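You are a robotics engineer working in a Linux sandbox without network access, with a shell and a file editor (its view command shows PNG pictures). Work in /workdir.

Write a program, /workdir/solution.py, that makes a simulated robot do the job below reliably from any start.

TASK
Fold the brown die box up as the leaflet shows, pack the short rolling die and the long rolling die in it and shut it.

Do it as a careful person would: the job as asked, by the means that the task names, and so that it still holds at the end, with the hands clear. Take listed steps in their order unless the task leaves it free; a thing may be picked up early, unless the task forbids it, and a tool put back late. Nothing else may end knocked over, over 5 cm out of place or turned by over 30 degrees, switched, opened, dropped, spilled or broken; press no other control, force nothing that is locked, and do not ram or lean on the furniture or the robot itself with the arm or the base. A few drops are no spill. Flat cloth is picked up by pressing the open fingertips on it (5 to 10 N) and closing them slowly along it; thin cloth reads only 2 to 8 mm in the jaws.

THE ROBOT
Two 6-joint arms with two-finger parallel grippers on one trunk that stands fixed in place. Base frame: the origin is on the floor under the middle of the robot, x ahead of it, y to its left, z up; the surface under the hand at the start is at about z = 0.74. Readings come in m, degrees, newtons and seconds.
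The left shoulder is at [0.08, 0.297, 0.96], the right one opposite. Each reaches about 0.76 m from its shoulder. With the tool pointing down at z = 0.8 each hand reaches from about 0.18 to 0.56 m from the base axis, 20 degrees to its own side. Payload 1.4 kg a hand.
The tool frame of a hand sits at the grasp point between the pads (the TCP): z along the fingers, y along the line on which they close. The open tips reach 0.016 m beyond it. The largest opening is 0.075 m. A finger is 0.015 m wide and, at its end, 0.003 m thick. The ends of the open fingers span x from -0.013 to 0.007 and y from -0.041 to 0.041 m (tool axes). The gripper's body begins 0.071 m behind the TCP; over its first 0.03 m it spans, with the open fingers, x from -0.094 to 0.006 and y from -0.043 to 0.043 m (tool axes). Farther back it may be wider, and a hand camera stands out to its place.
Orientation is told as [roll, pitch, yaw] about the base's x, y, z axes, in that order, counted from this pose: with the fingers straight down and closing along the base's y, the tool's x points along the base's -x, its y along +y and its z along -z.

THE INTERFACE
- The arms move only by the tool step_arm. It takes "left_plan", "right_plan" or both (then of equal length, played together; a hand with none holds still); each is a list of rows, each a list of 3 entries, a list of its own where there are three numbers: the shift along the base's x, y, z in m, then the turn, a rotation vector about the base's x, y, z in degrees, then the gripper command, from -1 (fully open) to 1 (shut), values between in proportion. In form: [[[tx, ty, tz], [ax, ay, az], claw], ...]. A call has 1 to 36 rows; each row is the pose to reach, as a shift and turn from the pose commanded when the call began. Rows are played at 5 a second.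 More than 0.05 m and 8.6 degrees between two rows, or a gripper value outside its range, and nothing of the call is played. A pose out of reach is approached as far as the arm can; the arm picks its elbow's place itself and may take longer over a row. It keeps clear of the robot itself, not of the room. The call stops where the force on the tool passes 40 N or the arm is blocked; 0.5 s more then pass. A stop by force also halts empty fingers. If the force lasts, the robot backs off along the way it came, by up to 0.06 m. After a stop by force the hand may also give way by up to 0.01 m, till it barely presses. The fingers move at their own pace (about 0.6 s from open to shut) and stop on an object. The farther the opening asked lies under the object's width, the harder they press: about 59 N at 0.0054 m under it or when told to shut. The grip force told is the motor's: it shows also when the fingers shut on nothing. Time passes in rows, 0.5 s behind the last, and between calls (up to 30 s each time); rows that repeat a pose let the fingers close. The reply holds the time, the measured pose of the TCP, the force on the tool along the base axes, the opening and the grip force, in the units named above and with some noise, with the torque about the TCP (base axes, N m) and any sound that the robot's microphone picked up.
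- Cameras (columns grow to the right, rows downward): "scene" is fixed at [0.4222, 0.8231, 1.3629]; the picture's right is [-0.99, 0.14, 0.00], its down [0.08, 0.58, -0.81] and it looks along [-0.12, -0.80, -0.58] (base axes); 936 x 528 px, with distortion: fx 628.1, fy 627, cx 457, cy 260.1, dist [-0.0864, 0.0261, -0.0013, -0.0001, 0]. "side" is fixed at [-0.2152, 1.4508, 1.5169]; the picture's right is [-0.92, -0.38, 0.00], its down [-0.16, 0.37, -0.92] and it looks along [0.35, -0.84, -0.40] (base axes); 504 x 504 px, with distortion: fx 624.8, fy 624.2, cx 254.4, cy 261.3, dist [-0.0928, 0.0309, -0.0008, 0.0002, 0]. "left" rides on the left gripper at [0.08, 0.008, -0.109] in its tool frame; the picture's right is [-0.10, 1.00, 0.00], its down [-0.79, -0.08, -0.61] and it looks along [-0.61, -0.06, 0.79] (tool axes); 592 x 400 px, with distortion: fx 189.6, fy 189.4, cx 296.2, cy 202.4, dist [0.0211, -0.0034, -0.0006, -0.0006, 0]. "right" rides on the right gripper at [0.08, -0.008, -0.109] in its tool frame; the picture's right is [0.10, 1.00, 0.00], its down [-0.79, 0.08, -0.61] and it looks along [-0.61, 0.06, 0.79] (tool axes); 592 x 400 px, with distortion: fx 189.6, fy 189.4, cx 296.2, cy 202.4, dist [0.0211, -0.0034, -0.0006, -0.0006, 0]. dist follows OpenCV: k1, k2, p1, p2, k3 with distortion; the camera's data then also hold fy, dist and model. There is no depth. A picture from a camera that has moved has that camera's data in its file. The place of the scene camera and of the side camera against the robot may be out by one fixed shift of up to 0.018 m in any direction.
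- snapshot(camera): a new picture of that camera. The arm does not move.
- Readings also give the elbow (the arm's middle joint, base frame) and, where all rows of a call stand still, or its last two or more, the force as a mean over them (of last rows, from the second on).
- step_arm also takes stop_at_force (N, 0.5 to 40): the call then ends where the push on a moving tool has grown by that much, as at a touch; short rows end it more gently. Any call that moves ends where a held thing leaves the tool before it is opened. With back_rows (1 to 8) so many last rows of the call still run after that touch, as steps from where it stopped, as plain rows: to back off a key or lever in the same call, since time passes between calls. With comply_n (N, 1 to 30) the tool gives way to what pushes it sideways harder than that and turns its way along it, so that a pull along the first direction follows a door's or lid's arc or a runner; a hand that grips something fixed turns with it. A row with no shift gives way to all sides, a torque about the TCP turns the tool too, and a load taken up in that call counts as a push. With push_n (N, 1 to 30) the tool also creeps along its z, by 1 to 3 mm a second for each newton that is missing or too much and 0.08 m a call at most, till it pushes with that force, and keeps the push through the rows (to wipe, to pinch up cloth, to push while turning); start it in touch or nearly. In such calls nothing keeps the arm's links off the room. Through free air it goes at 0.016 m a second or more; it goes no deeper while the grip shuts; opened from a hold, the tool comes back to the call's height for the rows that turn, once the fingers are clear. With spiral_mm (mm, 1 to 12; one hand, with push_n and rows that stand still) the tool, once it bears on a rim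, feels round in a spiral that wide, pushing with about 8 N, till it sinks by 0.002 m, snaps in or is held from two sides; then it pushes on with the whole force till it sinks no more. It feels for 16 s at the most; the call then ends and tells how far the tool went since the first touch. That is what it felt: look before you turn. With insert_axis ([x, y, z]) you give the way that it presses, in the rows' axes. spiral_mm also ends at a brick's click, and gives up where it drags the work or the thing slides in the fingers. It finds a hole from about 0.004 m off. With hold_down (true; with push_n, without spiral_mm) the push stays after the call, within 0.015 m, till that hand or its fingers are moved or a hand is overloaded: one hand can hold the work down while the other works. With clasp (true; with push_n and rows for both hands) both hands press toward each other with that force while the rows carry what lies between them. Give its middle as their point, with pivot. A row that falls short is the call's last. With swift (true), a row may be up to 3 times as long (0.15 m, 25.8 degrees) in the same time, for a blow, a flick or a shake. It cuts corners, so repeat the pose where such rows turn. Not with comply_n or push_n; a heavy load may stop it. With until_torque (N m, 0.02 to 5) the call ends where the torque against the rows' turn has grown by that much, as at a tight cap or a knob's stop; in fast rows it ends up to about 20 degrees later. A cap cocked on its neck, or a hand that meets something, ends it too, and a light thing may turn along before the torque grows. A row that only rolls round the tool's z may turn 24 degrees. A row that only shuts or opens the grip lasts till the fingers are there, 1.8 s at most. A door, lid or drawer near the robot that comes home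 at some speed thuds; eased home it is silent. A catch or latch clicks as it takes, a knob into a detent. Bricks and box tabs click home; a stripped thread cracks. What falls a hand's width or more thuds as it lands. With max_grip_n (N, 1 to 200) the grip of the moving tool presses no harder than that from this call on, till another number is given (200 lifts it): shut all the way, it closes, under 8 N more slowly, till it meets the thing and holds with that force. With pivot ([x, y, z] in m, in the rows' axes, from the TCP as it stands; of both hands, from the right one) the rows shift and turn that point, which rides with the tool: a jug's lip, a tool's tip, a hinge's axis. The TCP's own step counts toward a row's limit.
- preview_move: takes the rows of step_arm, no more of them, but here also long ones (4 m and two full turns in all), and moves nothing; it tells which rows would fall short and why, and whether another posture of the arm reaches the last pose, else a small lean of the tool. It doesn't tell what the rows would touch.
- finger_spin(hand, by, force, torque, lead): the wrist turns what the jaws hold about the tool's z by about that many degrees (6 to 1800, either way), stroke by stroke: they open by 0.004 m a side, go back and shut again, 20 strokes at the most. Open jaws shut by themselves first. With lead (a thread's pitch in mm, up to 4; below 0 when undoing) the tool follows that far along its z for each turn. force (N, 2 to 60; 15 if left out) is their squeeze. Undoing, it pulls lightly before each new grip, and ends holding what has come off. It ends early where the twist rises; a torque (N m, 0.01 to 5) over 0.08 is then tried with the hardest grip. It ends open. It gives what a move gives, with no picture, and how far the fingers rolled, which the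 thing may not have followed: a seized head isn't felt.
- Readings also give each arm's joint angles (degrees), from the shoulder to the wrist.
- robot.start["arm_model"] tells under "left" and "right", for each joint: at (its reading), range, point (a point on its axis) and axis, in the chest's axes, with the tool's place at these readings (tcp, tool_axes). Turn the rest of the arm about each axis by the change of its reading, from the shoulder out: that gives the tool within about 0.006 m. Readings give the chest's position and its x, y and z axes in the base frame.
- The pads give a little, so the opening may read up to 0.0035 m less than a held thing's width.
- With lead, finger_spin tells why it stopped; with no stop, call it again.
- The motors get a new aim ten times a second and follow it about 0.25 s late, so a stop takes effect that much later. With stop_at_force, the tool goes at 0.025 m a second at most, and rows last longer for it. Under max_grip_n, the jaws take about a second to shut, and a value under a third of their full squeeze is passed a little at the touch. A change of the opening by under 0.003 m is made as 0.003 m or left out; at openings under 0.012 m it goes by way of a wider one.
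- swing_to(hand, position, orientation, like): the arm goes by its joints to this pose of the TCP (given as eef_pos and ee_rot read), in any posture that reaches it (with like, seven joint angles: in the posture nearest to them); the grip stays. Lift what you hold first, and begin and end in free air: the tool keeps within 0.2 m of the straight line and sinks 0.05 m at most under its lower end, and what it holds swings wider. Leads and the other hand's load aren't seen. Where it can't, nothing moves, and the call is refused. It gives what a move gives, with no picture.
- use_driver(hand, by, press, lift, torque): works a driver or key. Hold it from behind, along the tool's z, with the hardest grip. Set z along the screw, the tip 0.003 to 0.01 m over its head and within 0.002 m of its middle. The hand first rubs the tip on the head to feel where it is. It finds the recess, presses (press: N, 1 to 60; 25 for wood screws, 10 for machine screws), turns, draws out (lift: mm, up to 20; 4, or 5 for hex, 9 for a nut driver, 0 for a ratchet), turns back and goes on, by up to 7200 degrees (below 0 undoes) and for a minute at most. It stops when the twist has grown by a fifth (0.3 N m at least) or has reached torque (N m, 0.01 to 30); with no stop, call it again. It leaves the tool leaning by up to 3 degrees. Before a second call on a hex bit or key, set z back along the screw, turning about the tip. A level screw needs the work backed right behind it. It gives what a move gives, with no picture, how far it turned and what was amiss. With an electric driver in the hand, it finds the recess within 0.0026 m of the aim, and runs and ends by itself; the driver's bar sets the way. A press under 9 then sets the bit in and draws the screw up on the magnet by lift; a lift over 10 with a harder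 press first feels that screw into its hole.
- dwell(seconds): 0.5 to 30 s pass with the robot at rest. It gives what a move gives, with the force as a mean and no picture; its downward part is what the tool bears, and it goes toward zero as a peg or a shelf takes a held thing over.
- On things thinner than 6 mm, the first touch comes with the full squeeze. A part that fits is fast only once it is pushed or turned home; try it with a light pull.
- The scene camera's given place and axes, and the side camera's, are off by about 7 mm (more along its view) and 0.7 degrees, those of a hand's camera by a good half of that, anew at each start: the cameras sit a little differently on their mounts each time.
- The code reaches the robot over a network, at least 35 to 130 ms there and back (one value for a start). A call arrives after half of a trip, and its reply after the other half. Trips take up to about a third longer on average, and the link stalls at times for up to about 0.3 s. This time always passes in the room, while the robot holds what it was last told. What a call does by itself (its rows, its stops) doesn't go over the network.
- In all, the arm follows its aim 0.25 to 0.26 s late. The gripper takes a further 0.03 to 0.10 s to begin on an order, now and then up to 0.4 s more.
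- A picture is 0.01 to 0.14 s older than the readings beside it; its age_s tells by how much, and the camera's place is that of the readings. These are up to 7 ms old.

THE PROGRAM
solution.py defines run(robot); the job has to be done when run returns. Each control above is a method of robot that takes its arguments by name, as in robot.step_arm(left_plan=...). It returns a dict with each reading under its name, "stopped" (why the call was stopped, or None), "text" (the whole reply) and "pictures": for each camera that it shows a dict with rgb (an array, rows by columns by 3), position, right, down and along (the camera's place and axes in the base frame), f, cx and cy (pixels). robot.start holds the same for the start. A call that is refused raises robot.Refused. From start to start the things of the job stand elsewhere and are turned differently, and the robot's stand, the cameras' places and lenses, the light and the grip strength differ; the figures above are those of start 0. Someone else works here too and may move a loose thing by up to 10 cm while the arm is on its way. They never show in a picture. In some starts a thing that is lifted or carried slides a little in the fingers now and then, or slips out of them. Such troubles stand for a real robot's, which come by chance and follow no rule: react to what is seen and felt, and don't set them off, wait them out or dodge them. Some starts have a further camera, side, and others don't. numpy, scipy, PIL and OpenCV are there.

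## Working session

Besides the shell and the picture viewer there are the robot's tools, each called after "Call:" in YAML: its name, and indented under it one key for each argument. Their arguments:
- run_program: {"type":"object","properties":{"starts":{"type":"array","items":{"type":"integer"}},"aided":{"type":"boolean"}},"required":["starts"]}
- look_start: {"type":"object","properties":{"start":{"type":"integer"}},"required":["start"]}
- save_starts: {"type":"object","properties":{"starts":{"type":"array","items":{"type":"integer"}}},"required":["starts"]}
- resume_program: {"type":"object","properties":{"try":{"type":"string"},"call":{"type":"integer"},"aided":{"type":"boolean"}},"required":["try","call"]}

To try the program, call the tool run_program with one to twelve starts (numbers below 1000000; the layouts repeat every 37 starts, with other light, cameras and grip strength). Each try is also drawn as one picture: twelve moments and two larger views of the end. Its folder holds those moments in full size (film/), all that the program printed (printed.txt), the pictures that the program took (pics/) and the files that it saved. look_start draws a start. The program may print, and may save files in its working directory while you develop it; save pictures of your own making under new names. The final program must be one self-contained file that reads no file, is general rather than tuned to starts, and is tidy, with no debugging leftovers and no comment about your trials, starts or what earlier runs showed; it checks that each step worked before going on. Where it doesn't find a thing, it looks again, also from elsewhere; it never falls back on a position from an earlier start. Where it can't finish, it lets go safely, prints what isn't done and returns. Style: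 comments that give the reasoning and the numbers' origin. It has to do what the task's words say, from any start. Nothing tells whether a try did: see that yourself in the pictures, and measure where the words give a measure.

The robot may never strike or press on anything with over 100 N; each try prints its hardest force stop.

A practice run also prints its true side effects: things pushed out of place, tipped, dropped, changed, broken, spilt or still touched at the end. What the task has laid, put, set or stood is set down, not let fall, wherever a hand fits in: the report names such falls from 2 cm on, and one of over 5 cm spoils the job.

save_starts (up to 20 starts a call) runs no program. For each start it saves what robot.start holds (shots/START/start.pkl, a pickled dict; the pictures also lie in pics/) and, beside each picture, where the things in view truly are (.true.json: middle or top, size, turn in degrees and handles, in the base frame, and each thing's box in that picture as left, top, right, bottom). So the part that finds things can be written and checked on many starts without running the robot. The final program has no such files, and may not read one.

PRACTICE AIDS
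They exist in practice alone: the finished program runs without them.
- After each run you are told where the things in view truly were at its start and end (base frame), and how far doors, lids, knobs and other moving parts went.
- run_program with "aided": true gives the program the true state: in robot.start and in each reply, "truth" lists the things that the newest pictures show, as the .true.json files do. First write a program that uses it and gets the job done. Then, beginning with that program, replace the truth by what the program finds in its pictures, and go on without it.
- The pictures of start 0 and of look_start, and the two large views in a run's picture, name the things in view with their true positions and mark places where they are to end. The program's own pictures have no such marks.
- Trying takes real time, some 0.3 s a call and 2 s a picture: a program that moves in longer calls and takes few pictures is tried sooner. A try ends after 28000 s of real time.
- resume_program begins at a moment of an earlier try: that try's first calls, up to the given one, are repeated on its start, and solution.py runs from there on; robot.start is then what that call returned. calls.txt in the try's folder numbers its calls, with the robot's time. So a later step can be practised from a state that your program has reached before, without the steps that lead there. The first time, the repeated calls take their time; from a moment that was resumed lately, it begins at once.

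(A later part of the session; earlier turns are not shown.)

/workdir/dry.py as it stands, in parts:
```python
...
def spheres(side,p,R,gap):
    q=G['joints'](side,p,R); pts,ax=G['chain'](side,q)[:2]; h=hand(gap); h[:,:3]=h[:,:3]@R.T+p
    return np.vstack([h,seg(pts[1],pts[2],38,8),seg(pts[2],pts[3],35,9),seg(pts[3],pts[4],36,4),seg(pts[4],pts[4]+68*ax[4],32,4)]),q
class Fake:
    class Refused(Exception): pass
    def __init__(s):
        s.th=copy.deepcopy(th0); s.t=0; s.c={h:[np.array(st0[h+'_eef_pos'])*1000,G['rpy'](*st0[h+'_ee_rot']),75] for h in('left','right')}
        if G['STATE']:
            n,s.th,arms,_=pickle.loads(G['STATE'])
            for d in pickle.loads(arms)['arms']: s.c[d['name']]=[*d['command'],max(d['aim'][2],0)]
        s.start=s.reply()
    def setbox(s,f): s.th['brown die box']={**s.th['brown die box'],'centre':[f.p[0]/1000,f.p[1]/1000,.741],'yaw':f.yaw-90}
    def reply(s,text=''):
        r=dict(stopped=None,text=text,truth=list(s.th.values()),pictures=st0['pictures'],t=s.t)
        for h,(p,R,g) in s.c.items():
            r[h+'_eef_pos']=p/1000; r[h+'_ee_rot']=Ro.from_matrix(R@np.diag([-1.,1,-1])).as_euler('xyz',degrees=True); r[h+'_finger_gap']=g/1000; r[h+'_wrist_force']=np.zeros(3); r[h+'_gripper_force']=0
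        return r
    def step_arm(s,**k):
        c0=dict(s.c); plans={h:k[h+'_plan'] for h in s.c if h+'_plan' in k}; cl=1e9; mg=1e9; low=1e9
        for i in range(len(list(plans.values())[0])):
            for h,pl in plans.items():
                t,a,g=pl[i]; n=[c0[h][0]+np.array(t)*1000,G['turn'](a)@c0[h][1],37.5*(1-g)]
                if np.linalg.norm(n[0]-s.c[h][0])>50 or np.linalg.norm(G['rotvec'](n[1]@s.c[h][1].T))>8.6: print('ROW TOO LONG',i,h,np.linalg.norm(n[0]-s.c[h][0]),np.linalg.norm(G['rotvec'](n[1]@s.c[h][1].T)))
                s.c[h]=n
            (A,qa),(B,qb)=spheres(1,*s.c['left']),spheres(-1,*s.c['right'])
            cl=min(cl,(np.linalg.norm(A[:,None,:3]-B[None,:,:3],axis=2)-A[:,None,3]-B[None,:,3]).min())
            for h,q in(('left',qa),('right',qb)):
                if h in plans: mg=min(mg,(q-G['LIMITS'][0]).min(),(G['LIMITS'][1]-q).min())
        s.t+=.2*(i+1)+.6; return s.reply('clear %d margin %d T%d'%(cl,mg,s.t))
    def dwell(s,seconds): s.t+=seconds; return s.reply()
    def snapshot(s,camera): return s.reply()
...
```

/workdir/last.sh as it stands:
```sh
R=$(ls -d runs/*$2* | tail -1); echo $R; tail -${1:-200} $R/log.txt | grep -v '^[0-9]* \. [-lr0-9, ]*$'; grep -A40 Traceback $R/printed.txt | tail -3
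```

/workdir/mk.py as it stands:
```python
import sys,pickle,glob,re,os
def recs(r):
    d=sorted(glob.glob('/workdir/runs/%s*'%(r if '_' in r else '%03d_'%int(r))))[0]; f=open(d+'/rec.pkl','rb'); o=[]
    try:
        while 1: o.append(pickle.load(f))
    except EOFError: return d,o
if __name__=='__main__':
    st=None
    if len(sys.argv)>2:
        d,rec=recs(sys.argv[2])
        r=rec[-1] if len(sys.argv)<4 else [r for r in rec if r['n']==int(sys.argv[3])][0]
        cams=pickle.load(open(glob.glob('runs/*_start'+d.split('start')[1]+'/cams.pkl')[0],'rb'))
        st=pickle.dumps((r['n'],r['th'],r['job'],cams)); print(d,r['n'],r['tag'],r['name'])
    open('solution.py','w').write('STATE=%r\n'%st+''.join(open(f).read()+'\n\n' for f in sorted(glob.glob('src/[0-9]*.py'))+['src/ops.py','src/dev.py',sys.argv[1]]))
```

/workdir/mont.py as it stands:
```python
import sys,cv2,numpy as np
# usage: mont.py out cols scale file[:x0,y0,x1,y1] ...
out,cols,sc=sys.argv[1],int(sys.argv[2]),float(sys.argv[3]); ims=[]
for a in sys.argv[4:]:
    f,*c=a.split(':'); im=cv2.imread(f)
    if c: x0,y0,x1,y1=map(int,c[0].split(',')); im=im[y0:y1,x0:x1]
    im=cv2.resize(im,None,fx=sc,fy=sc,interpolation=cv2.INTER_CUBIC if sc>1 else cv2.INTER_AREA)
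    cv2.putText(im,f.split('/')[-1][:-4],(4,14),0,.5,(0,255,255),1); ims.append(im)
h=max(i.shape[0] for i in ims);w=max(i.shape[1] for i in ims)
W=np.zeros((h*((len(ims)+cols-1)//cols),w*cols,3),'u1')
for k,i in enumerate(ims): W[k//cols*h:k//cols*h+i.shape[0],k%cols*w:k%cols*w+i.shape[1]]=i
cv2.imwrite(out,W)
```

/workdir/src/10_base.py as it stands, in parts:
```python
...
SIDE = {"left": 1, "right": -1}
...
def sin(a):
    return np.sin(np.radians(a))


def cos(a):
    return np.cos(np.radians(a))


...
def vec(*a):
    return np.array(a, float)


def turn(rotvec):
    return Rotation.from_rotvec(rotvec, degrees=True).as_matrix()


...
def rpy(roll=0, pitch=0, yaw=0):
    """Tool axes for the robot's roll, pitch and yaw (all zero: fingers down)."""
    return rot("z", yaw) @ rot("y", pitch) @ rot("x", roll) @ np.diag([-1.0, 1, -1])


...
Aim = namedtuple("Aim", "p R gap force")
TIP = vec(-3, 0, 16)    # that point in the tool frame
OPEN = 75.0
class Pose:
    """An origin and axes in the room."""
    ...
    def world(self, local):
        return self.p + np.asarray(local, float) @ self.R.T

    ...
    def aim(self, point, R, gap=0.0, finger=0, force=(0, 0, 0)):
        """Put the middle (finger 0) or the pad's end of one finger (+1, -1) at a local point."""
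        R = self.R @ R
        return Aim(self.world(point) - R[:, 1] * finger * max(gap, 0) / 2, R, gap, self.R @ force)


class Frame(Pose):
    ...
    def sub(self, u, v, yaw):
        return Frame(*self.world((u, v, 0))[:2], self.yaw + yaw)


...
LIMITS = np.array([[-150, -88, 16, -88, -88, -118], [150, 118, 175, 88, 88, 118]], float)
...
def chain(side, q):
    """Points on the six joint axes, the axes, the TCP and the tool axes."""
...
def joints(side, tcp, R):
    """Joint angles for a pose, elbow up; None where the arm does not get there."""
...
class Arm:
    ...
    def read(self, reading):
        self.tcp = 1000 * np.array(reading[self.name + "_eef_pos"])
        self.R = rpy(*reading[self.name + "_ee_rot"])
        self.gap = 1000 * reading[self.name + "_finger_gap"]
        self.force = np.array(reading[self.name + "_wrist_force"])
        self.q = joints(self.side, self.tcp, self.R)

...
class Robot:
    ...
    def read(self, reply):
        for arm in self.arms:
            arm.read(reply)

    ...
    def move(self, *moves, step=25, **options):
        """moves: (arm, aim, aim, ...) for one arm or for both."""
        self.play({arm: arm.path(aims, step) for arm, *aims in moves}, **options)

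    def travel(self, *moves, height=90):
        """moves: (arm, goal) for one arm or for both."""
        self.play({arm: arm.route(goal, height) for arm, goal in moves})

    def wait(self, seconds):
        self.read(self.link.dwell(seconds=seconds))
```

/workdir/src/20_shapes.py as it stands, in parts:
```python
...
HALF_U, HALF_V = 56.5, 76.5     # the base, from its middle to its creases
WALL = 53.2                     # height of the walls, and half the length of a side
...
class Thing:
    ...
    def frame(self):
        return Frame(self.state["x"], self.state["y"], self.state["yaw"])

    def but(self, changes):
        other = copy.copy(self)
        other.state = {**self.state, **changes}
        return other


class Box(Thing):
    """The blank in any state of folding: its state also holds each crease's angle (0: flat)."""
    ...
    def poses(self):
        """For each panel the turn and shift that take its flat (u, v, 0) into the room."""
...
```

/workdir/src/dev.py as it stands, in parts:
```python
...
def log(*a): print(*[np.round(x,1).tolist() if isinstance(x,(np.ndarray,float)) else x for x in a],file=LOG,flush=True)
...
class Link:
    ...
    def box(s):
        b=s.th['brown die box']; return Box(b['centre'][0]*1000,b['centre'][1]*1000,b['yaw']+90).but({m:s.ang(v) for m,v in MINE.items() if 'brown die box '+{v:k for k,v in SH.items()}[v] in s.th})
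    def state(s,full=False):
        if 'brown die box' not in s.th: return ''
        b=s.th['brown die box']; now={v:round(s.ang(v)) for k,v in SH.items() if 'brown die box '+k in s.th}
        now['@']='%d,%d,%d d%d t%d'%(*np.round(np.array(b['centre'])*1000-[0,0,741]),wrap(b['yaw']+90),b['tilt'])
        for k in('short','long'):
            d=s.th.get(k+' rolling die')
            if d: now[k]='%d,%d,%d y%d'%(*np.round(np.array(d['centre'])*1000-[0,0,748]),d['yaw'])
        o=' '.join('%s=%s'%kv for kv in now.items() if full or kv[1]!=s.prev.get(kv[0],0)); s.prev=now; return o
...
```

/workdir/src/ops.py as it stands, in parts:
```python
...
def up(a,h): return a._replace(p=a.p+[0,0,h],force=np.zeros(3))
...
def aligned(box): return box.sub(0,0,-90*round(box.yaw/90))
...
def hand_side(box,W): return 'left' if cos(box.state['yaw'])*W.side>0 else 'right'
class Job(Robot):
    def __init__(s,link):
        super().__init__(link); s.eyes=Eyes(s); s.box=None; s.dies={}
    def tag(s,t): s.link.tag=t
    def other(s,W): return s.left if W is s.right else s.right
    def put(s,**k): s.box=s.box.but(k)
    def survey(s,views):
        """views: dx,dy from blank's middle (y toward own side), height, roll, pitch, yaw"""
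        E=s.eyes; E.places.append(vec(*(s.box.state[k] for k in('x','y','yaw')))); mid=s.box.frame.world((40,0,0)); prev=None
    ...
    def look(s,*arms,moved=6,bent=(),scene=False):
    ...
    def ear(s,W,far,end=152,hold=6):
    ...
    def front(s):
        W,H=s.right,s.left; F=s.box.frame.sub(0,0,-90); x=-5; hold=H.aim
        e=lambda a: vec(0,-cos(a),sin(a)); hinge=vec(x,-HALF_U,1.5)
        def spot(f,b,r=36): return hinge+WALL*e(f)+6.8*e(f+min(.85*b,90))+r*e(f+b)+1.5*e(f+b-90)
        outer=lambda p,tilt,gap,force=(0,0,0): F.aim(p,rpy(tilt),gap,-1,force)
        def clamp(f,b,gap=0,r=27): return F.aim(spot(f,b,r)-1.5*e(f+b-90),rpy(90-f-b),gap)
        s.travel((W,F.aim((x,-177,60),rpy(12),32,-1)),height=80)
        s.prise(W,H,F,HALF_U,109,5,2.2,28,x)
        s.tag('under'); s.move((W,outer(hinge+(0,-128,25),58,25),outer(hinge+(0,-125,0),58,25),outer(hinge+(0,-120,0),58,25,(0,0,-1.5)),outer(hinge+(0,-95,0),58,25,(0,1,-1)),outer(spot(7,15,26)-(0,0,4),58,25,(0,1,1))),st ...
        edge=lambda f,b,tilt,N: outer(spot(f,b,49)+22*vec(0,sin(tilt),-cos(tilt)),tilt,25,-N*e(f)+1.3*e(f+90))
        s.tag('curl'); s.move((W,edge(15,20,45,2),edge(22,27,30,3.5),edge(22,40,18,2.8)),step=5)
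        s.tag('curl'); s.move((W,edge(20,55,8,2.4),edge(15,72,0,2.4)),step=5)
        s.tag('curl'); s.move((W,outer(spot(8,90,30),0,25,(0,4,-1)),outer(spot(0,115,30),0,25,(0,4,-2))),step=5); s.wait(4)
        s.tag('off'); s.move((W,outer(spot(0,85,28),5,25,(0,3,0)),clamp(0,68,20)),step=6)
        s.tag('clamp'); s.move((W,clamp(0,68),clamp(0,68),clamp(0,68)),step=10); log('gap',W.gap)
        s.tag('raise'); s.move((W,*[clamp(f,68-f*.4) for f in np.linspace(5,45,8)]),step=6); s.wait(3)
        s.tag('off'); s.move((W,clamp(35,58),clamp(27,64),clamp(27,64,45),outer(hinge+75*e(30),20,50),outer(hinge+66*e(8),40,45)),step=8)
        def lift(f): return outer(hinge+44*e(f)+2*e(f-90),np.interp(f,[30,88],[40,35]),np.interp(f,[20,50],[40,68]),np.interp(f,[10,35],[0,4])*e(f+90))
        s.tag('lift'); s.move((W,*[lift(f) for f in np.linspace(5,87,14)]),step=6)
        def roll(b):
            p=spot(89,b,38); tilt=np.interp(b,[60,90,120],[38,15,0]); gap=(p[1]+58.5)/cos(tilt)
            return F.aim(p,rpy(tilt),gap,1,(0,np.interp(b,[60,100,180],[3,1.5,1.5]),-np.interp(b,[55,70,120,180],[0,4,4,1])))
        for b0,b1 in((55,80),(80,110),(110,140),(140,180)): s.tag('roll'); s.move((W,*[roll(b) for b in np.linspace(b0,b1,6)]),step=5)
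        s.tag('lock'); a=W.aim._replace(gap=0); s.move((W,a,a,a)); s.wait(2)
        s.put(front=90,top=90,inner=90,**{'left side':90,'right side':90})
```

Call:
resume_program:
  try: "029_start22"
  call: 112
  aided: true

```text
start 22: the program ran to its end; ended at 357 s after 10 calls; force stops 0; side effects: die box is still touched; picture: runs/030_start22/film.png
truly, at the start (base frame, m): brown die box middle [0.362, -0.063, 0.741], turned -86.0 degrees; short rolling die middle [0.464, 0.232, 0.748], turned -105.0 degrees; brown die box inside top [0.364, -0.063, 0.743], turned -86.0 degrees; long rolling die middle [0.285, -0.327, 0.748], turned -23.0 degrees; brown die box left side middle [0.355, 0.04, 0.741], turned to -0.0 degrees (shut 90.0, open 0.0); brown die box left front ear middle [0.272, 0.033, 0.741], turned to -0.0 degrees (shut 90.0, open 0.0); brown die box left back ear middle [0.437, 0.046, 0.741], turned to 0.0 degrees (shut 90.0, open 0.0); brown die box front wall middle [0.279, -0.07, 0.741], turned to -0.0 degrees (shut 90.0, open 0.0); brown die box right front ear middle [0.288, -0.172, 0.741], turned to -0.0 degrees (shut 90.0, open 0.0); brown die box right side middle [0.37, -0.166, 0.741], turned to -0.0 degrees (shut 90.0, open 0.0); brown die box wall top middle [0.25, -0.072, 0.741], turned to -0.0 degrees (shut 90.0, open 0.0); brown die box back wall middle [0.446, -0.057, 0.741], turned to -0.0 degrees (shut 90.0, open 0.0); brown die box left lid wing middle [0.519, 0.039, 0.741], turned to 0.0 degrees (shut 90.0, open 0.0); brown die box inner wall middle [0.22, -0.074, 0.741], turned to -0.0 degrees (shut 90.0, open 0.0); brown die box right back ear middle [0.453, -0.16, 0.741], turned to 0.0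 degrees (shut 90.0, open 0.0); brown die box lid middle [0.523, -0.051, 0.741], turned to -0.0 degrees (shut 90.0, open 0.0)
truly, at the end (base frame, m): brown die box middle [0.389, -0.003, 0.741], turned 0.0 degrees; short rolling die middle [0.347, 0.418, 0.748], turned -179.0 degrees; brown die box inside top [0.389, -0.001, 0.743], turned 0.0 degrees; long rolling die middle [0.344, -0.415, 0.748], turned 0.0 degrees; brown die box wall top middle [0.389, -0.056, 0.795], turned to 81.6 degrees (shut 90.0, open 0.0); brown die box back wall middle [0.39, 0.081, 0.742], turned to 0.3 degrees (shut 90.0, open 0.0); brown die box inner wall middle [0.389, -0.052, 0.769], turned to 97.6 degrees (shut 90.0, open 0.0); brown die box left side middle [0.312, -0.002, 0.768], turned to 88.7 degrees (shut 90.0, open 0.0); brown die box front wall middle [0.389, -0.059, 0.768], turned to 89.5 degrees (shut 90.0, open 0.0); brown die box left back ear middle [0.31, 0.08, 0.768], turned to -4.8 degrees (shut 90.0, open 0.0); brown die box left front ear middle [0.342, -0.056, 0.769], turned to 89.6 degrees (shut 90.0, open 0.0); brown die box right front ear middle [0.437, -0.056, 0.769], turned to 89.6 degrees (shut 90.0, open 0.0); brown die box right side middle [0.467, -0.003, 0.768], turned to 88.7 degrees (shut 90.0, open 0.0); brown die box right back ear middle [0.47, 0.08, 0.768], turned to -6.6 degrees (shut 90.0, open 0.0); brown die box lid middle [0.39, 0.159, 0.742], turned to -0.2 degrees (shut 90.0, open 0.0); brown die box left lid wing middle [0.299, 0.162, 0.742], turned to 0.0 degrees (shut 90.0, open 0.0)
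truly, parts that move: brown die box left side turns from 90 (shut) to 0 (open) degrees: -0 at the start, -0 to 90.3 on the way, 88.7 at the end; brown die box left front ear turns from 90 (shut) to 0 (open) degrees: -0 at the start, -0 to 100.3 on the way, 89.6 at the end; brown die box left back ear turns from 90 (shut) to 0 (open) degrees: 0 at the start, -4.9 to 0 on the way, -4.8 at the end; brown die box front wall turns from 90 (shut) to 0 (open) degrees: -0 at the start, -0.1 to 89.9 on the way, 89.5 at the end; brown die box right front ear turns from 90 (shut) to 0 (open) degrees: -0 at the start, -0 to 98.1 on the way, 89.6 at the end; brown die box right side turns from 90 (shut) to 0 (open) degrees: -0 at the start, -0 to 90.3 on the way, 88.7 at the end; brown die box wall top turns from 90 (shut) to 0 (open) degrees: -0 at the start, -0 to 122.2 on the way, 81.6 at the end; brown die box back wall turns from 90 (shut) to 0 (open) degrees: -0 at the start, -0 to 0.3 on the way, 0.3 at the end
```

```bash
cd /workdir && sh last.sh
```

```text
runs/030_start22
113 A r3,4,7 Ls=90 Rs=90 Lf=90 Rf=90 Lb=-5 Rb=-7 F=90 T=97 I=61 @=389,-2,0 d90 t0 short=347,418,0 y-179 long=344,-415,0 y0
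114 B r2,5,11 g24 F=89 I=63
[388.2, -44.3, 756.3]
115 B2 r2,3,8 g24 T=96 I=64
116 C r2,7,8 g8 Ls=88 Rs=88 F=90 T=73 I=107
8.5
8.5
118 D r-1,0,0 Ls=89 Rs=89 T=82 I=98 @=389,-3,0 d90 t0 heard: click, click
120 E r0,-1,-2 
```

```bash
cd /workdir
cat > plan.py <<'E'
from lib import *
_d=open('dry.py').read(); G=globals(); exec(_d[_d.index('def seg'):_d.index('class Fake')])
def grip(box,name,point,z,x,gap=0.,force=(0,0,0)):
    R,t=box.poses()[name]; z=vec(*z); x=vec(*x); return Pose(t,R).aim(point,np.array([x,np.cross(z,x),z]).T,gap,0,force)
def q_of(side,a): return joints(side,a.p-a.R@TIP,a.R)
def margin(side,a):
    q=q_of(side,a)
    if q is None: return -99
    return min((q-LIMITS[0]).min(),(LIMITS[1]-q).min())
def clear(l,r):
    if q_of(1,l) is None or q_of(-1,r) is None: return -99
    A=spheres(1,l.p-l.R@TIP,l.R,l.gap)[0]; B=spheres(-1,r.p-r.R@TIP,r.R,r.gap)[0]
    return (np.linalg.norm(A[:,None,:3]-B[None,:,:3],axis=2)-A[:,None,3]-B[None,:,3]).min()
def tray(x,y,yaw,**k): return Box(x,y,yaw).but({'left side':89,'right side':89,'front':90,'top':85,'inner':95,**{a+' '+b+' ear':90 for a in SIDE for b in('front','back')},**k})
E
cat > /tmp/p1.py <<'E'
from plan import *
def vise(b,p,v=5): return grip(b,'front',(-82,v,3.4),(cos(p),-sin(p),0),(sin(p),cos(p),0),10)
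def wing(b,n,W,g=28):
    s=SIDE[n]; return grip(b.but({n+' wing':W}),n+' wing',(168,s*96,0),(-cos(g),-s*sin(g),0),(sin(g),-s*cos(g),0),3)
out=[]
for x in(360,390,420):
 for y in(-60,-30,0,30):
  for yaw in(90,105,120,135,150):
   for B in(55,):
    b=tray(x,y,yaw,back=B); A={n:[wing(b,n,W) for W in(0,35,70,105,145)] for n in SIDE}
    m={n:min(margin(1,a) for a in A[n]) for n in SIDE}
    if min(m.values())<0: continue
    for p in(-25,0,25):
        v=vise(b,p); out.append((round(min(m.values())),x,y,yaw,p,round(margin(-1,v)),[round(min(clear(a,v) for a in A[n])) for n in SIDE],[round(k) for k in m.values()]))
out.sort(reverse=True)
for o in out[:24]: print(o)
E
PYTHONPATH=. python3 /tmp/p1.py; python3 -c "
import mk
d,r=mk.recs('030'); print([ (k,v) for k,v in r[5]['r'].items() if not k.startswith(('left','right','chest'))])"
```

```text
[('stopped', None), ('t', 348.9), ('heard', 'click, click')]Traceback (most recent call last):
  File "/tmp/p1.py", line 1, in <module>
    from plan import *
  File "/workdir/plan.py", line 1, in <module>
    from lib import *
  File "/workdir/lib.py", line 2, in <module>
    exec(''.join(open(f).read()+'\n' for f in sorted(glob.glob('/workdir/src/[0-9]*.py'))))
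    ~~~~^^^^^^^^^^^^^^^^^^^^^^^^^^^^^^^^^^^^^^^^^^^^^^^^^^^^^^^^^^^^^^^^^^^^^^^^^^^^^^^^^^^
  File "<string>", line 4, in <module>
ModuleNotFoundError: No module named 'cv2'
```

```bash
cd /workdir && echo $PYTHONPATH; cp /tmp/p1.py p1.py; python3 p1.py
```

```text
(41, 360, 0, 135, 25, 63, [9, 41], [41, 41])
(41, 360, 0, 135, 0, 34, [-1, 7], [41, 41])
(41, 360, 0, 135, -25, -99, [-99, -99], [41, 41])
(40, 360, 30, 135, 25, 68, [10, 40], [43, 40])
(40, 360, 30, 135, 0, 30, [3, 8], [43, 40])
(40, 360, 30, 135, -25, -99, [-99, -99], [43, 40])
(38, 390, 30, 135, 25, 72, [3, 44], [42, 38])
(38, 390, 30, 135, 0, 23, [-3, 9], [42, 38])
(38, 390, 30, 135, -25, -99, [-99, -99], [42, 38])
(38, 390, 0, 135, 25, 70, [1, 45], [40, 38])
(38, 390, 0, 135, 0, 29, [-5, 7], [40, 38])
(38, 390, 0, 135, -25, -99, [-99, -99], [40, 38])
(38, 360, -30, 135, 25, 58, [8, 43], [38, 40])
(38, 360, -30, 135, 0, 38, [-3, 6], [38, 40])
(38, 360, -30, 135, -25, -99, [-99, -99], [38, 40])
(37, 390, -30, 135, 25, 65, [0, 46], [37, 37])
(37, 390, -30, 135, 0, 33, [-9, 6], [37, 37])
(37, 390, -30, 135, -25, -99, [-99, -99], [37, 37])
(35, 420, 30, 150, 25, 63, [-21, 38], [35, 42])
(35, 420, 30, 150, 0, -99, [-99, -99], [35, 42])
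(35, 420, 30, 150, -25, -99, [-99, -99], [35, 42])
(35, 390, 30, 150, 25, 68, [-10, 41], [35, 36])
(35, 390, 30, 150, 0, 19, [-40, -1], [35, 36])
(35, 390, 30, 150, -25, -99, [-99, -99], [35, 36])
```

```bash
cd /workdir && cat > p1.py <<'E'
from plan import *
def vise(b,p,v=5): return grip(b,'front',(-82,v,3.4),(cos(p),-sin(p),0),(sin(p),cos(p),0),10)
def wing(b,n,W,g=28):
    s=SIDE[n]; return grip(b.but({n+' wing':W}),n+' wing',(168,s*96,0),(-cos(g),-s*sin(g),0),(sin(g),-s*cos(g),0),3)
out=[]
for x in(360,390):
 for y in(-40,0):
  for yaw in(105,115,125,135):
   for B in(45,55):
    b=tray(x,y,yaw,back=B); A={n:[wing(b,n,W) for W in(0,35,70,105,145)] for n in SIDE}
    m={n:min(margin(1,a) for a in A[n]) for n in SIDE}
    if min(m.values())<8: continue
    for p in(0,20,35):
        v=vise(b,p); c=[round(min(clear(a,v) for a in A[n])) for n in SIDE]; out.append((min(c),x,y,yaw,B,p,round(margin(-1,v)),c,[round(k) for k in m.values()]))
out.sort(reverse=True)
for B in 45,55:
  for p in 0,20,35:
    for o in [o for o in out if o[4:6]==(B,p)][:4]: print(o)
E
python3 p1.py
```

```text
(65, 390, -40, 115, 45, 0, 37, [65, 71], [17, 30])
(65, 360, 0, 115, 45, 0, 38, [68, 65], [9, 26])
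(65, 360, -40, 115, 45, 0, 42, [65, 69], [18, 33])
(61, 360, 0, 125, 45, 0, 36, [61, 64], [25, 28])
(70, 390, -40, 115, 45, 20, 64, [70, 75], [17, 30])
(69, 360, -40, 115, 45, 20, 57, [69, 73], [18, 33])
(67, 360, 0, 115, 45, 20, 64, [71, 67], [9, 26])
(63, 390, 0, 125, 45, 20, 67, [63, 81], [23, 32])
(70, 390, -40, 115, 45, 35, 46, [70, 85], [17, 30])
(67, 360, -40, 115, 45, 35, 40, [67, 85], [18, 33])
(65, 360, 0, 125, 45, 35, 48, [65, 85], [25, 28])
(64, 360, 0, 115, 45, 35, 46, [64, 80], [9, 26])
(21, 360, -40, 105, 55, 0, 44, [21, 22], [16, 10])
(17, 360, 0, 115, 55, 0, 38, [17, 21], [20, 23])
(16, 390, 0, 115, 55, 0, 33, [16, 24], [19, 17])
(15, 360, -40, 115, 55, 0, 42, [15, 17], [29, 24])
(26, 390, 0, 115, 55, 20, 68, [26, 34], [19, 17])
(25, 360, -40, 105, 55, 20, 56, [26, 25], [16, 10])
(24, 360, 0, 115, 55, 20, 64, [24, 31], [20, 23])
(21, 390, -40, 115, 55, 20, 64, [21, 39], [28, 17])
(23, 390, 0, 115, 55, 35, 52, [23, 48], [19, 17])
(21, 390, -40, 115, 55, 35, 46, [21, 53], [28, 17])
(21, 360, -40, 115, 55, 35, 40, [21, 50], [29, 24])
(20, 360, 0, 115, 55, 35, 46, [20, 46], [20, 23])
```

```bash
cd /workdir && python3 - <<'E'
s=open('src/ops.py').read()
s=s.replace("class Job(Robot):",'''def grip(box,name,point,z,x,gap=0.,force=(0,0,0),finger=0):
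    R,t=box.poses()[name]; z=vec(*z); x=vec(*x); a=Pose(t,R).aim(point,np.array([x,np.cross(z,x),z]).T,gap,finger); return a._replace(force=box.frame.R@force)
def vise(b,gap=0,N=8,depth=32,p=15): return grip(b,'front',(-109.7+depth,5,3.4),(cos(p),-sin(p),0),(sin(p),cos(p),0),gap,(0,0,-N))
class Job(Robot):''')
i=s.index("        for b0,b1 in((55,80)"); 
s=s[:i]+'''        s.tag('roll'); s.move((W,*[roll(b) for b in np.linspace(55,140,16)]),step=5)
        at=lambda z,gap,fz,fy=0: F.aim((x,-58.5,z),rpy(),gap,-1,(0,fy,fz))
        s.tag('lock'); s.move((W,at(16,34,-4,1.5),at(10,24,-6),at(5,22,-9),at(7,22,0),at(8,14,1),at(8,0,1),at(8,0,1)),step=4); log(W.gap); s.wait(1)
        s.tag('free'); s.move((W,at(8,14,0),at(8,14,0),at(8,30,0),at(80,30,0)),step=8)
        s.locked()
    def locked(s): s.put(front=90,top=85,inner=95,**{'left side':89,'right side':89,'left front ear':90,'right front ear':90})
    def take_vise(s):
        W,H=s.right,s.left; b=s.box
        s.tag('vise'); s.move((W,vise(b,35,0,-20),vise(b,35,0),vise(b,0,0),vise(b,0,0),vise(b)),step=10); log('gap',W.gap)
        s.move((H,up(H.aim,0),up(H.aim,90)),step=15)
    def back(s):
        W,H=s.left,s.right; F=aligned(s.box.frame); v=vise(s.box); x=-5
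        pivot=F.world((0,-58,0)); T=turn(7*F.R[:,0]); tipped=Aim(pivot+T@(v.p-pivot),T@v.R,0,v.force)
        e=lambda a: vec(0,cos(a),sin(a))
        at=lambda a,r,N=0: F.aim(vec(x,HALF_U,1.5)+r*e(a)+3*e(a-90),rpy(-56),0,0,N*e(a+90))
        s.travel((W,up(at(3,225),30)),height=90)
        s.tag('tip'); s.move((H,tipped),(W,at(3,225)),step=6)
        s.tag('under'); s.move((W,at(3,178),at(14,175)),step=10)
        s.tag('raise'); s.move((H,v),(W,*[at(a,np.interp(a,[35,70],[175,105]),np.interp(a,[35,70],[1.2,2])) for a in np.linspace(20,90,11)]),step=14); s.wait(5)
        s.tag('off'); s.move((W,*[at(a,105,(a>65)*2) for a in np.linspace(80,35,6)],at(25,160),at(30,240)),step=14)
        s.put(back=54)
    def carry_box(s,**goal):
        b=s.box; s.tag('carry')
        s.move((s.right,*[up(vise(b.but({k:b.state[k]+t*(v-b.state[k]) for k,v in goal.items()}),N=0),2) for t in np.linspace(0,1,8)],vise(b.but(goal))),step=12); s.put(**goal)
    def wing(s,n,end=140):
        W=s.left; k=SIDE[n]; g=28; name=n+' wing'; b=s.box
        def at(a,gap=0,out=0,low=0):
            low=min(1,a/50) if low else 0
            return grip(b.but({name:a,'back':b.state['back']+low*(45-b.state['back']),'lid':b.state['lid']*(1-low)}),name,(168+out*cos(g),k*(96+out*sin(g)),0),(-cos(g),-k*sin(g),0),(sin(g),-k*cos(g),0),gap)
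        s.travel((W,at(0,OPEN,60)),height=200); s.look(W,bent=['back','lid']); b=s.box
        s.tag('clamp'); s.move((W,at(0,40,60),at(0,40),at(0),at(0)),step=12); log('gap',W.gap)
        s.tag('wing'); s.move((W,*[at(a,low=1) for a in np.linspace(10,end,14)]),step=10); s.wait(6)
        s.tag('off'); s.move((W,*[at(a,low=1) for a in np.linspace(end-10,.6*end,5)],at(.6*end,30,0,1),at(.6*end,30,70,1)),step=10)
        s.put(**{name:.6*end,'back':min(b.state['back'],52)})
    def flap(s,end=112):
        W=s.left; b=s.box; B,L=b.state['back'],b.state['lid']
        def at(t,gap=0,out=0): 
            return grip(b.but({'back':B+t*(35-B),'lid':L+t*(-18-L),'flap':t*end}),'flap',(232+out,0,0),(-1,0,0),(0,1,0),gap)
        s.travel((W,at(0,OPEN,60)),height=220); s.look(W,bent=['back','lid','left wing','right wing']); b=s.box; B,L=b.state['back'],b.state['lid']
        s.tag('clamp'); s.move((W,at(0,40,60),at(0,40),at(0),at(0)),step=12); log('gap',W.gap)
        s.tag('flap'); s.move((W,*[at(t) for t in np.linspace(.1,1,10)]),step=10); s.wait(5)
        rest=lambda gap,out: grip(b.but({'back':45,'lid':-5,'flap':.6*end}),'flap',(232+out,0,0),(-1,0,0),(0,1,0),gap)
        s.tag('off'); s.move((W,rest(0,0),rest(30,0),rest(30,50)),step=10); s.put(back=47,lid=-4,flap=.6*end)
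'''
open('src/ops.py','w').write(s)
E
cat > src/e9.py <<'E'
def go(L,j):
    j.locked(); j.take_vise(); j.ear(j.left,1); j.ear(j.left,-1); j.back()
    j.carry_box(x=390,y=0,yaw=125); j.wing('left'); j.wing('right'); j.carry_box(x=390,y=0,yaw=105); j.flap()
E
python3 mk.py src/e9.py 030_start22 120 && python3 dry.py v
```

```text
/workdir/runs/030_start22 120 E step_arm
121 vise clear 44 margin 40 T3
122 . clear -11 margin 54 T7
123 . clear -9 margin 45 T12
124 ear clear -1 margin 45 T18
126 e-back clear 3 margin 49 T27
127 . clear 20 margin 26 T30
128 ear clear 10 margin 22 T37
130 e-back clear 20 margin 34 T46
131 . clear 55 margin 21 T50
132 tip clear 315 margin 31 T52
133 under clear 260 margin 34 T54
134 raise clear 52 margin 30 T59
136 off clear 67 margin 19 T69
137 carry clear 247 margin 61 T72
138 . clear 62 margin 4 T80
139 . clear 119 margin 33 T82
140 clamp clear 121 margin 33 T84
141 wing clear 49 margin 36 T91
143 off clear 54 margin 44 T101
144 . clear 76 margin 15 T106
145 clamp clear 121 margin 31 T108
146 wing clear 71 margin 33 T115
148 off clear 68 margin 37 T125
149 carry clear 86 margin 61 T128
150 . clear 119 margin 27 T133
151 clamp clear 139 margin 42 T136
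152 flap clear -10 margin 9 T140
154 off clear 4 margin 8 T148
last: ['154', 'off'] T148
```

```bash
cd /workdir && python3 - <<'E'
s=open('dry.py').read()
s=s.replace("cl=min(cl,(np.linalg.norm(A[:,None,:3]-B[None,:,:3],axis=2)-A[:,None,3]-B[None,:,3]).min())",
"D=np.linalg.norm(A[:,None,:3]-B[None,:,:3],axis=2)-A[:,None,3]-B[None,:,3]\n            if D.min()<cl: cl=D.min(); who='/'.join(part(k,len(A)) for k in np.unravel_index(D.argmin(),D.shape))+'@%d'%i")
s=s.replace("s.reply('clear %d margin %d T%d'%(cl,mg,s.t))","s.reply('clear %d margin %d %s T%d'%(cl,mg,who,s.t))")
s=s.replace("class Fake:","def part(k,n): return 'wrist' if k<4 else 'cam' if k<10 else 'body' if k<26 else 'finger' if k<n-25 else 'upper' if k<n-17 else 'fore' if k<n-8 else 'link' if k<n-4 else 'motor'\nclass Fake:")
open('dry.py','w').write(s)
E
python3 dry.py
```

```text
122 . clear -11 margin 54 body/motor@14 T7
123 . clear -9 margin 45 finger/motor@1 T12
124 ear clear -1 margin 45 body/motor@27 T18
126 e-back clear 3 margin 49 body/motor@0 T27
127 . clear 20 margin 26 finger/motor@5 T30
128 ear clear 10 margin 22 finger/body@26 T37
130 e-back clear 20 margin 34 finger/body@0 T46
138 . clear 62 margin 4 motor/fore@31 T80
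152 flap clear -10 margin 9 motor/motor@19 T140
154 off clear 4 margin 8 motor/motor@0 T148
last: ['154', 'off'] T148
```

```bash
cd /workdir && cat > p1.py <<'E'
from plan import *
def vise(b,p,v=5): return grip(b,'front',(-78,v,3.4),(cos(p),-sin(p),0),(sin(p),cos(p),0),10)
def wing(b,n,W,g=28):
    s=SIDE[n]; return grip(b.but({n+' wing':W,'back':45}),n+' wing',(168,s*96,0),(-cos(g),-s*sin(g),0),(sin(g),-s*cos(g),0),3)
def ear(b,far,a,w=28):
    k=1; R=rpy(0,-40,-90*k); r=36; f=-k*far; E=b.frame.sub(0,0,-90).at((far*HALF_V,k*WALL,1.5))
    n=vec(far*cos(a),k*sin(a),0); e=vec(-far*sin(a),k*cos(a),0)
    p=r*e+1.5*n+[far*np.interp(a,[70,110],[6,0]),k*5.4,w]
    return E.aim(p,R,np.interp(a,[95,125],[50,1.5-far*p[0]]),f)
def flap(b,t): return grip(b.but({'back':52+t*(30-52),'lid':-18*t,'flap':t*112}),'flap',(232,0,0),(-1,0,0),(0,1,0),3)
ops={'ear':lambda b:[ear(b,f,a,w) for f in(1,-1) for a,w in((-22,75),(-22,28),(60,28),(110,28),(152,28))],'wing':lambda b:[wing(b,n,W) for n in SIDE for W in(0,50,100,140)],'flap':lambda b:[flap(b,t) for t in(0,.5,1)]}
for x,y in((390,0),(390,-30),(370,-20)):
  for yaw in(90,100,110,120,130):
    b=tray(x,y,yaw); o=[]
    for k,f in ops.items():
        A=f(b); o.append('%s m%d c%s'%(k,min(margin(1,a) for a in A),[round(min(clear(a,vise(b,p)) for a in A)) for p in(0,15,30)]))
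    print(x,y,yaw,*o,[round(margin(-1,vise(b,p))) for p in(0,15,30)])
E
python3 p1.py
```

```text
390 0 90 ear m26 c[18, 23, 18] wing m-99 c[-99, -99, -99] flap m18 c[10, 29, 48] [39, 59, 58]
390 0 100 ear m20 c[18, 23, 18] wing m-99 c[-99, -99, -99] flap m15 c[14, 28, 53] [37, 60, 57]
390 0 110 ear m19 c[18, 23, 18] wing m1 c[64, 62, 65] flap m13 c[21, 29, 54] [35, 60, 57]
390 0 120 ear m22 c[18, 23, 18] wing m14 c[63, 60, 73] flap m12 c[28, 30, 42] [33, 60, 59]
390 0 130 ear m28 c[18, 23, 18] wing m31 c[49, 52, 67] flap m12 c[26, 23, 32] [30, 58, 62]
390 -30 90 ear m28 c[18, 23, 18] wing m-99 c[-99, -99, -99] flap m12 c[11, 29, 49] [42, 62, 52]
390 -30 100 ear m25 c[18, 23, 18] wing m-99 c[-99, -99, -99] flap m10 c[16, 28, 55] [40, 63, 52]
390 -30 110 ear m25 c[18, 23, 18] wing m7 c[68, 66, 67] flap m9 c[24, 30, 50] [38, 63, 52]
390 -30 120 ear m28 c[18, 23, 18] wing m21 c[59, 58, 74] flap m8 c[29, 27, 39] [36, 62, 54]
390 -30 130 ear m35 c[18, 23, 18] wing m36 c[45, 49, 64] flap m8 c[25, 21, 29] [34, 61, 57]
370 -20 90 ear m23 c[18, 23, 18] wing m-99 c[-99, -99, -99] flap m17 c[8, 27, 48] [44, 63, 50]
370 -20 100 ear m19 c[18, 23, 18] wing m-5 c[54, 52, 57] flap m14 c[13, 26, 52] [42, 64, 49]
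370 -20 110 ear m20 c[18, 23, 18] wing m5 c[65, 63, 64] flap m13 c[22, 27, 49] [40, 64, 50]
370 -20 120 ear m24 c[18, 23, 18] wing m20 c[61, 58, 74] flap m12 c[28, 27, 38] [38, 64, 51]
370 -20 130 ear m31 c[18, 23, 18] wing m36 c[49, 51, 65] flap m12 c[25, 21, 29] [37, 62, 54]
```

```bash
cd /workdir && sed -i 's/depth=32,p=15/depth=32,p=25/; s/s.move((H,up(H.aim,0),up(H.aim,90)),step=15)/s.move((H,up(H.aim,0),H.aim._replace(p=H.aim.p+(0,50,90),force=np.zeros(3))),step=15)/; s/t\*(35-B)/t*(30-B)/' src/ops.py && cat > src/e9.py <<'E'
def go(L,j):
    j.locked(); j.take_vise(); j.carry_box(x=390,y=0,yaw=125); j.ear(j.left,1); j.ear(j.left,-1); j.back()
    j.wing('left'); j.wing('right'); j.flap()
E
python3 mk.py src/e9.py 030_start22 120 && python3 dry.py
```

```text
/workdir/runs/030_start22 120 E step_arm
125 ear clear 21 margin 39 finger/body@25 T21
129 ear clear 6 margin 22 finger/body@27 T39
131 e-back clear 16 margin 27 finger/body@0 T49
132 . clear 64 margin 5 finger/body@0 T53
133 tip clear 308 margin 6 finger/body@0 T55
last: ['133', 'tip'] T55Traceback (most recent call last):
  File "/workdir/dry.py", line 48, in <module>
    try: G['run'](Fake())
         ~~~~~~~~^^^^^^^^
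  File "solution.py", line 916, in run
    try: go(L,j)
         ~~^^^^^
  File "solution.py", line 921, in go
    j.locked(); j.take_vise(); j.carry_box(x=390,y=0,yaw=125); j.ear(j.left,1); j.ear(j.left,-1); j.back()
                                                                                                  ~~~~~~^^
  File "solution.py", line 823, in back
    s.tag('under'); s.move((W,at(3,178),at(14,175)),step=10)
                    ~~~~~~^^^^^^^^^^^^^^^^^^^^^^^^^^^^^^^^^^
  File "solution.py", line 289, in move
    self.play({arm: arm.path(aims, step) for arm, *aims in moves}, **options)
    ~~~~~~~~~^^^^^^^^^^^^^^^^^^^^^^^^^^^^^^^^^^^^^^^^^^^^^^^^^^^^^^^^^^^^^^^^
  File "solution.py", line 912, in play
    def play(s,rows,**k): s.link.flush(); _play(s,rows,**k)
                                          ~~~~~^^^^^^^^^^^^
  File "solution.py", line 266, in play
    raise Trouble("the %s hand does not reach %s" % (arm.name, aim.p.round()))
sol.Trouble: the left hand does not reach [255. 185. 773.]
```

```bash
cd /workdir && sed -i 's/N=8,depth=32,p=25/N=6,depth=32,p=18/' src/ops.py && cat > src/e9.py <<'E'
def go(L,j):
    j.locked(); j.take_vise(); j.carry_box(x=390,y=0,yaw=105); j.ear(j.left,1); j.ear(j.left,-1); j.back()
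    j.carry_box(x=380,y=0,yaw=125); j.wing('left'); j.wing('right'); j.flap()
E
python3 mk.py src/e9.py 030_start22 120 && python3 dry.py
```

```text
/workdir/runs/030_start22 120 E step_arm
122 . clear 22 margin 53 body/body@10 T7
125 ear clear 8 margin 53 finger/body@26 T20
127 e-back clear 18 margin 55 finger/body@0 T30
129 ear clear 7 margin 17 finger/body@27 T39
131 e-back clear 21 margin 26 finger/body@0 T48
152 flap clear 18 margin 16 motor/motor@19 T140
154 off clear 19 margin 8 motor/motor@0 T148
last: ['154', 'off'] T148
```

Call:
resume_program:
  try: "030_start22"
  call: 120
  aided: true

```text
start 22: the program crashed; ended at 444 s after 20 calls; force stops 0; side effects: die box front is still touched; die box inner is still touched; picture: runs/031_start22/film.png
truly, at the start (base frame, m): brown die box middle [0.362, -0.063, 0.741], turned -86.0 degrees; short rolling die middle [0.464, 0.232, 0.748], turned -105.0 degrees; brown die box inside top [0.364, -0.063, 0.743], turned -86.0 degrees; long rolling die middle [0.285, -0.327, 0.748], turned -23.0 degrees; brown die box left side middle [0.355, 0.04, 0.741], turned to -0.0 degrees (shut 90.0, open 0.0); brown die box left front ear middle [0.272, 0.033, 0.741], turned to -0.0 degrees (shut 90.0, open 0.0); brown die box left back ear middle [0.437, 0.046, 0.741], turned to 0.0 degrees (shut 90.0, open 0.0); brown die box front wall middle [0.279, -0.07, 0.741], turned to -0.0 degrees (shut 90.0, open 0.0); brown die box right front ear middle [0.288, -0.172, 0.741], turned to -0.0 degrees (shut 90.0, open 0.0); brown die box right side middle [0.37, -0.166, 0.741], turned to -0.0 degrees (shut 90.0, open 0.0); brown die box wall top middle [0.25, -0.072, 0.741], turned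 to -0.0 degrees (shut 90.0, open 0.0); brown die box back wall middle [0.446, -0.057, 0.741], turned to -0.0 degrees (shut 90.0, open 0.0); brown die box left lid wing middle [0.519, 0.039, 0.741], turned to 0.0 degrees (shut 90.0, open 0.0); brown die box inner wall middle [0.22, -0.074, 0.741], turned to -0.0 degrees (shut 90.0, open 0.0); brown die box right back ear middle [0.453, -0.16, 0.741], turned to 0.0 degrees (shut 90.0, open 0.0); brown die box lid middle [0.523, -0.051, 0.741], turned to -0.0 degrees (shut 90.0, open 0.0)
truly, at the end (base frame, m): brown die box middle [0.379, -0.005, 0.742], turned 36.0 degrees; short rolling die middle [0.347, 0.418, 0.748], turned -179.0 degrees; brown die box inside top [0.378, -0.004, 0.743], turned 36.0 degrees; long rolling die middle [0.344, -0.415, 0.748], turned 0.0 degrees; brown die box inner wall middle [0.408, -0.046, 0.769], turned to 98.4 degrees (shut 90.0, open 0.0); brown die box front wall middle [0.412, -0.051, 0.768], turned to 90.0 degrees (shut 90.0, open 0.0); brown die box wall top middle [0.41, -0.048, 0.795], turned to 82.1 degrees (shut 90.0, open 0.0); brown die box left front ear middle [0.372, -0.076, 0.768], turned to 89.6 degrees (shut 90.0, open 0.0); brown die box left side middle [0.317, -0.05, 0.768], turned to 89.2 degrees (shut 90.0, open 0.0); brown die box left lid wing middle [0.226, 0.052, 0.812], turned to 0.0 degrees (shut 90.0, open 0.0); brown die box right side middle [0.441, 0.04, 0.768], turned to 89.4 degrees (shut 90.0, open 0.0); brown die box left back ear middle [0.308, 0.013, 0.768], turned to 84.5 degrees (shut 90.0, open 0.0); brown die box right back ear middle [0.385, 0.068, 0.768], turned to 86.2 degrees (shut 90.0, open 0.0); brown die box lid flap middle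 [0.272, 0.143, 0.866], turned to 1.0 degrees (shut 90.0, open 0.0); brown die box back wall middle [0.333, 0.059, 0.756], turned to 33.6 degrees (shut 90.0, open 0.0); brown die box lid middle [0.3, 0.104, 0.81], turned to 15.6 degrees (shut 90.0, open 0.0)
truly, parts that move: brown die box left side turns from 90 (shut) to 0 (open) degrees: -0 at the start, -0 to 90.3 on the way, 89.2 at the end; brown die box left front ear turns from 90 (shut) to 0 (open) degrees: -0 at the start, -0 to 90.8 on the way, 89.6 at the end; brown die box left back ear turns from 90 (shut) to 0 (open) degrees: 0 at the start, -4.8 to 141.6 on the way, 84.5 at the end; brown die box front wall turns from 90 (shut) to 0 (open) degrees: -0 at the start, -0 to 90.4 on the way, 90 at the end; brown die box right front ear turns from 90 (shut) to 0 (open) degrees: -0 at the start, -0 to -0 on the way, -0 at the end; brown die box right side turns from 90 (shut) to 0 (open) degrees: -0 at the start, -0 to 90.3 on the way, 89.4 at the end; brown die box wall top turns from 90 (shut) to 0 (open) degrees: -0 at the start, -0 to 98.2 on the way, 82.1 at the end; brown die box back wall turns from 90 (shut) to 0 (open) degrees: -0 at the start, -0.5 to 70.9 on the way, 33.6 at the end
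Traceback (most recent call last):
  File "solution.py", line 916, in run
    try: go(L,j)
         ~~^^^^^
  File "solution.py", line 922, in go
    j.carry_box(x=380,y=0,yaw=125); j.wing('left'); j.wing('right'); j.flap()
                                    ~~~~~~^^^^^^^^
  File "solution.py", line 835, in wing
    s.travel((W,at(0,OPEN,60)),height=200); s.look(W,bent=['back','lid']); b=s.box
    ~~~~~~~~^^^^^^^^^^^^^^^^^^^^^^^^^^^^^^
  File "solution.py", line 293, in travel
    self.play({arm: arm.route(goal, height) for arm, goal in moves})
    ~~~~~~~~~^^^^^^^^^^^^^^^^^^^^^^^^^^^^^^^^^^^^^^^^^^^^^^^^^^^^^^^
  File "solution.py", line 912, in play
    def play(s,rows,**k): s.link.flush(); _play(s,rows,**k)
                                          ~~~~~^^^^^^^^^^^^
  File "solution.py", line 285, in play
    raise Trouble(reply["stopped"] or short[0])
<run_path>.Trouble: row 15 (row 15: the arm would meet the robot's body; short by 0.011 m and 0.0 degrees)
```

```bash
cd /workdir && sh last.sh
```

```text
runs/031_start22
121 vise r-1,3,-3 g8 Ls=89 Rs=89 Lf=90 Rf=90 Lb=-5 Rb=-7 F=90 T=82 I=98 @=389,-3,0 d90 t0 short=347,418,0 y-179 long=344,-415,0 y0
gap 8.5
122 . l0,0,2 @=390,-3,0 d90 t0
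123 carry r0,-1,-2 g8 @=389,-4,1 d106 t1
125 ear l-2,0,-1 Rs=90 Rb=147 @=390,-4,1 d106 t0
127 e-back l1,0,-2 Rb=86
129 ear l-2,3,-2 Ls=90 Rs=89 Lb=141 @=392,-5,0 d105 t0
130 . Lb=142
131 e-back l1,1,1 Lb=83
133 tip l0,1,-1 r0,-3,-3 g8 @=389,-8,6 d105 t6
134 under l-3,0,1 Lid=4 @=389,-8,7 d105 t6
135 raise l2,-2,2 r0,-4,-2 g8 Ls=89 Lb=88 Rb=88 T=83 B=69 Lid=33 Fl=1 @=390,-9,1 d105 t0
136 . B=71 Lid=31 @=390,-8,1 d105 t0
137 off l1,2,3 Lb=85 Rb=86 B=34 Lid=16
138 carry r0,-2,-2 g8 Lb=84 T=82 @=379,-5,1 d126 t0
140 . l-1,2,10  left hand out of reach, approached as far as the arm can: row 15 (row 15: the arm would meet the robot's body;
  File "solution.py", line 285, in play
    raise Trouble(reply["stopped"] or short[0])
<run_path>.Trouble: row 15 (row 15: the arm would meet the robot's body; short by 0.011 m and 0.0 degrees)
```

```bash
cd /workdir
python3 - <<'E'
from plan import *
d,r=mk.recs('031')
np.set_printoptions(precision=0,suppress=True)
for e in r[-3:]:
    h='left'; p=1000*np.array(e['r'][h+'_eef_pos']); R=rpy(*e['r'][h+'_ee_rot']); q=joints(1,p,R); S=spheres(1,p,R,75)[0]
    print(e['n'],p,q,*chain(1,q)[0][2:5],'cam',S[4,:3],'minx',S[:-25][S[:-25,0].argmin()])
    print([(k,v) for k,v in e['r'].items() if 'reach' in k])
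E
python3 mont.py v/a.png 1 1.5 $(ls runs/031_start22/film/* | tail -1)
```

```text
138 [306. 276. 866.] [ 25.  19. 128.  45. -54.  20.] [ 156.  345. 1210.] [ 322.  423. 1038.] [309. 417. 965.] cam [202. 343. 922.] minx [202. 343. 922.  22.]
[]
139 [228. 124. 960.] [-64.  -3. 115.  65.  17.  36.] [  63.  294. 1224.] [ 174.   70. 1187.] [ 175.   66. 1113.] cam [ 208.  193. 1075.] minx [161.  64. 986.  10.]
[]
140 [161.  45. 902.] [-99.   5. 135.  33.  45.  42.] [  54.  258. 1223.] [  23.   55. 1076.] [  22.   46. 1002.] cam [ 134.  124. 1008.] minx [  22.   46. 1002.   33.]
[('left hand out of reach, approached as far as the arm can', "row 15 (row 15: the arm would meet the robot's body; short by 0.011 m and 0.0 degrees)")]
```

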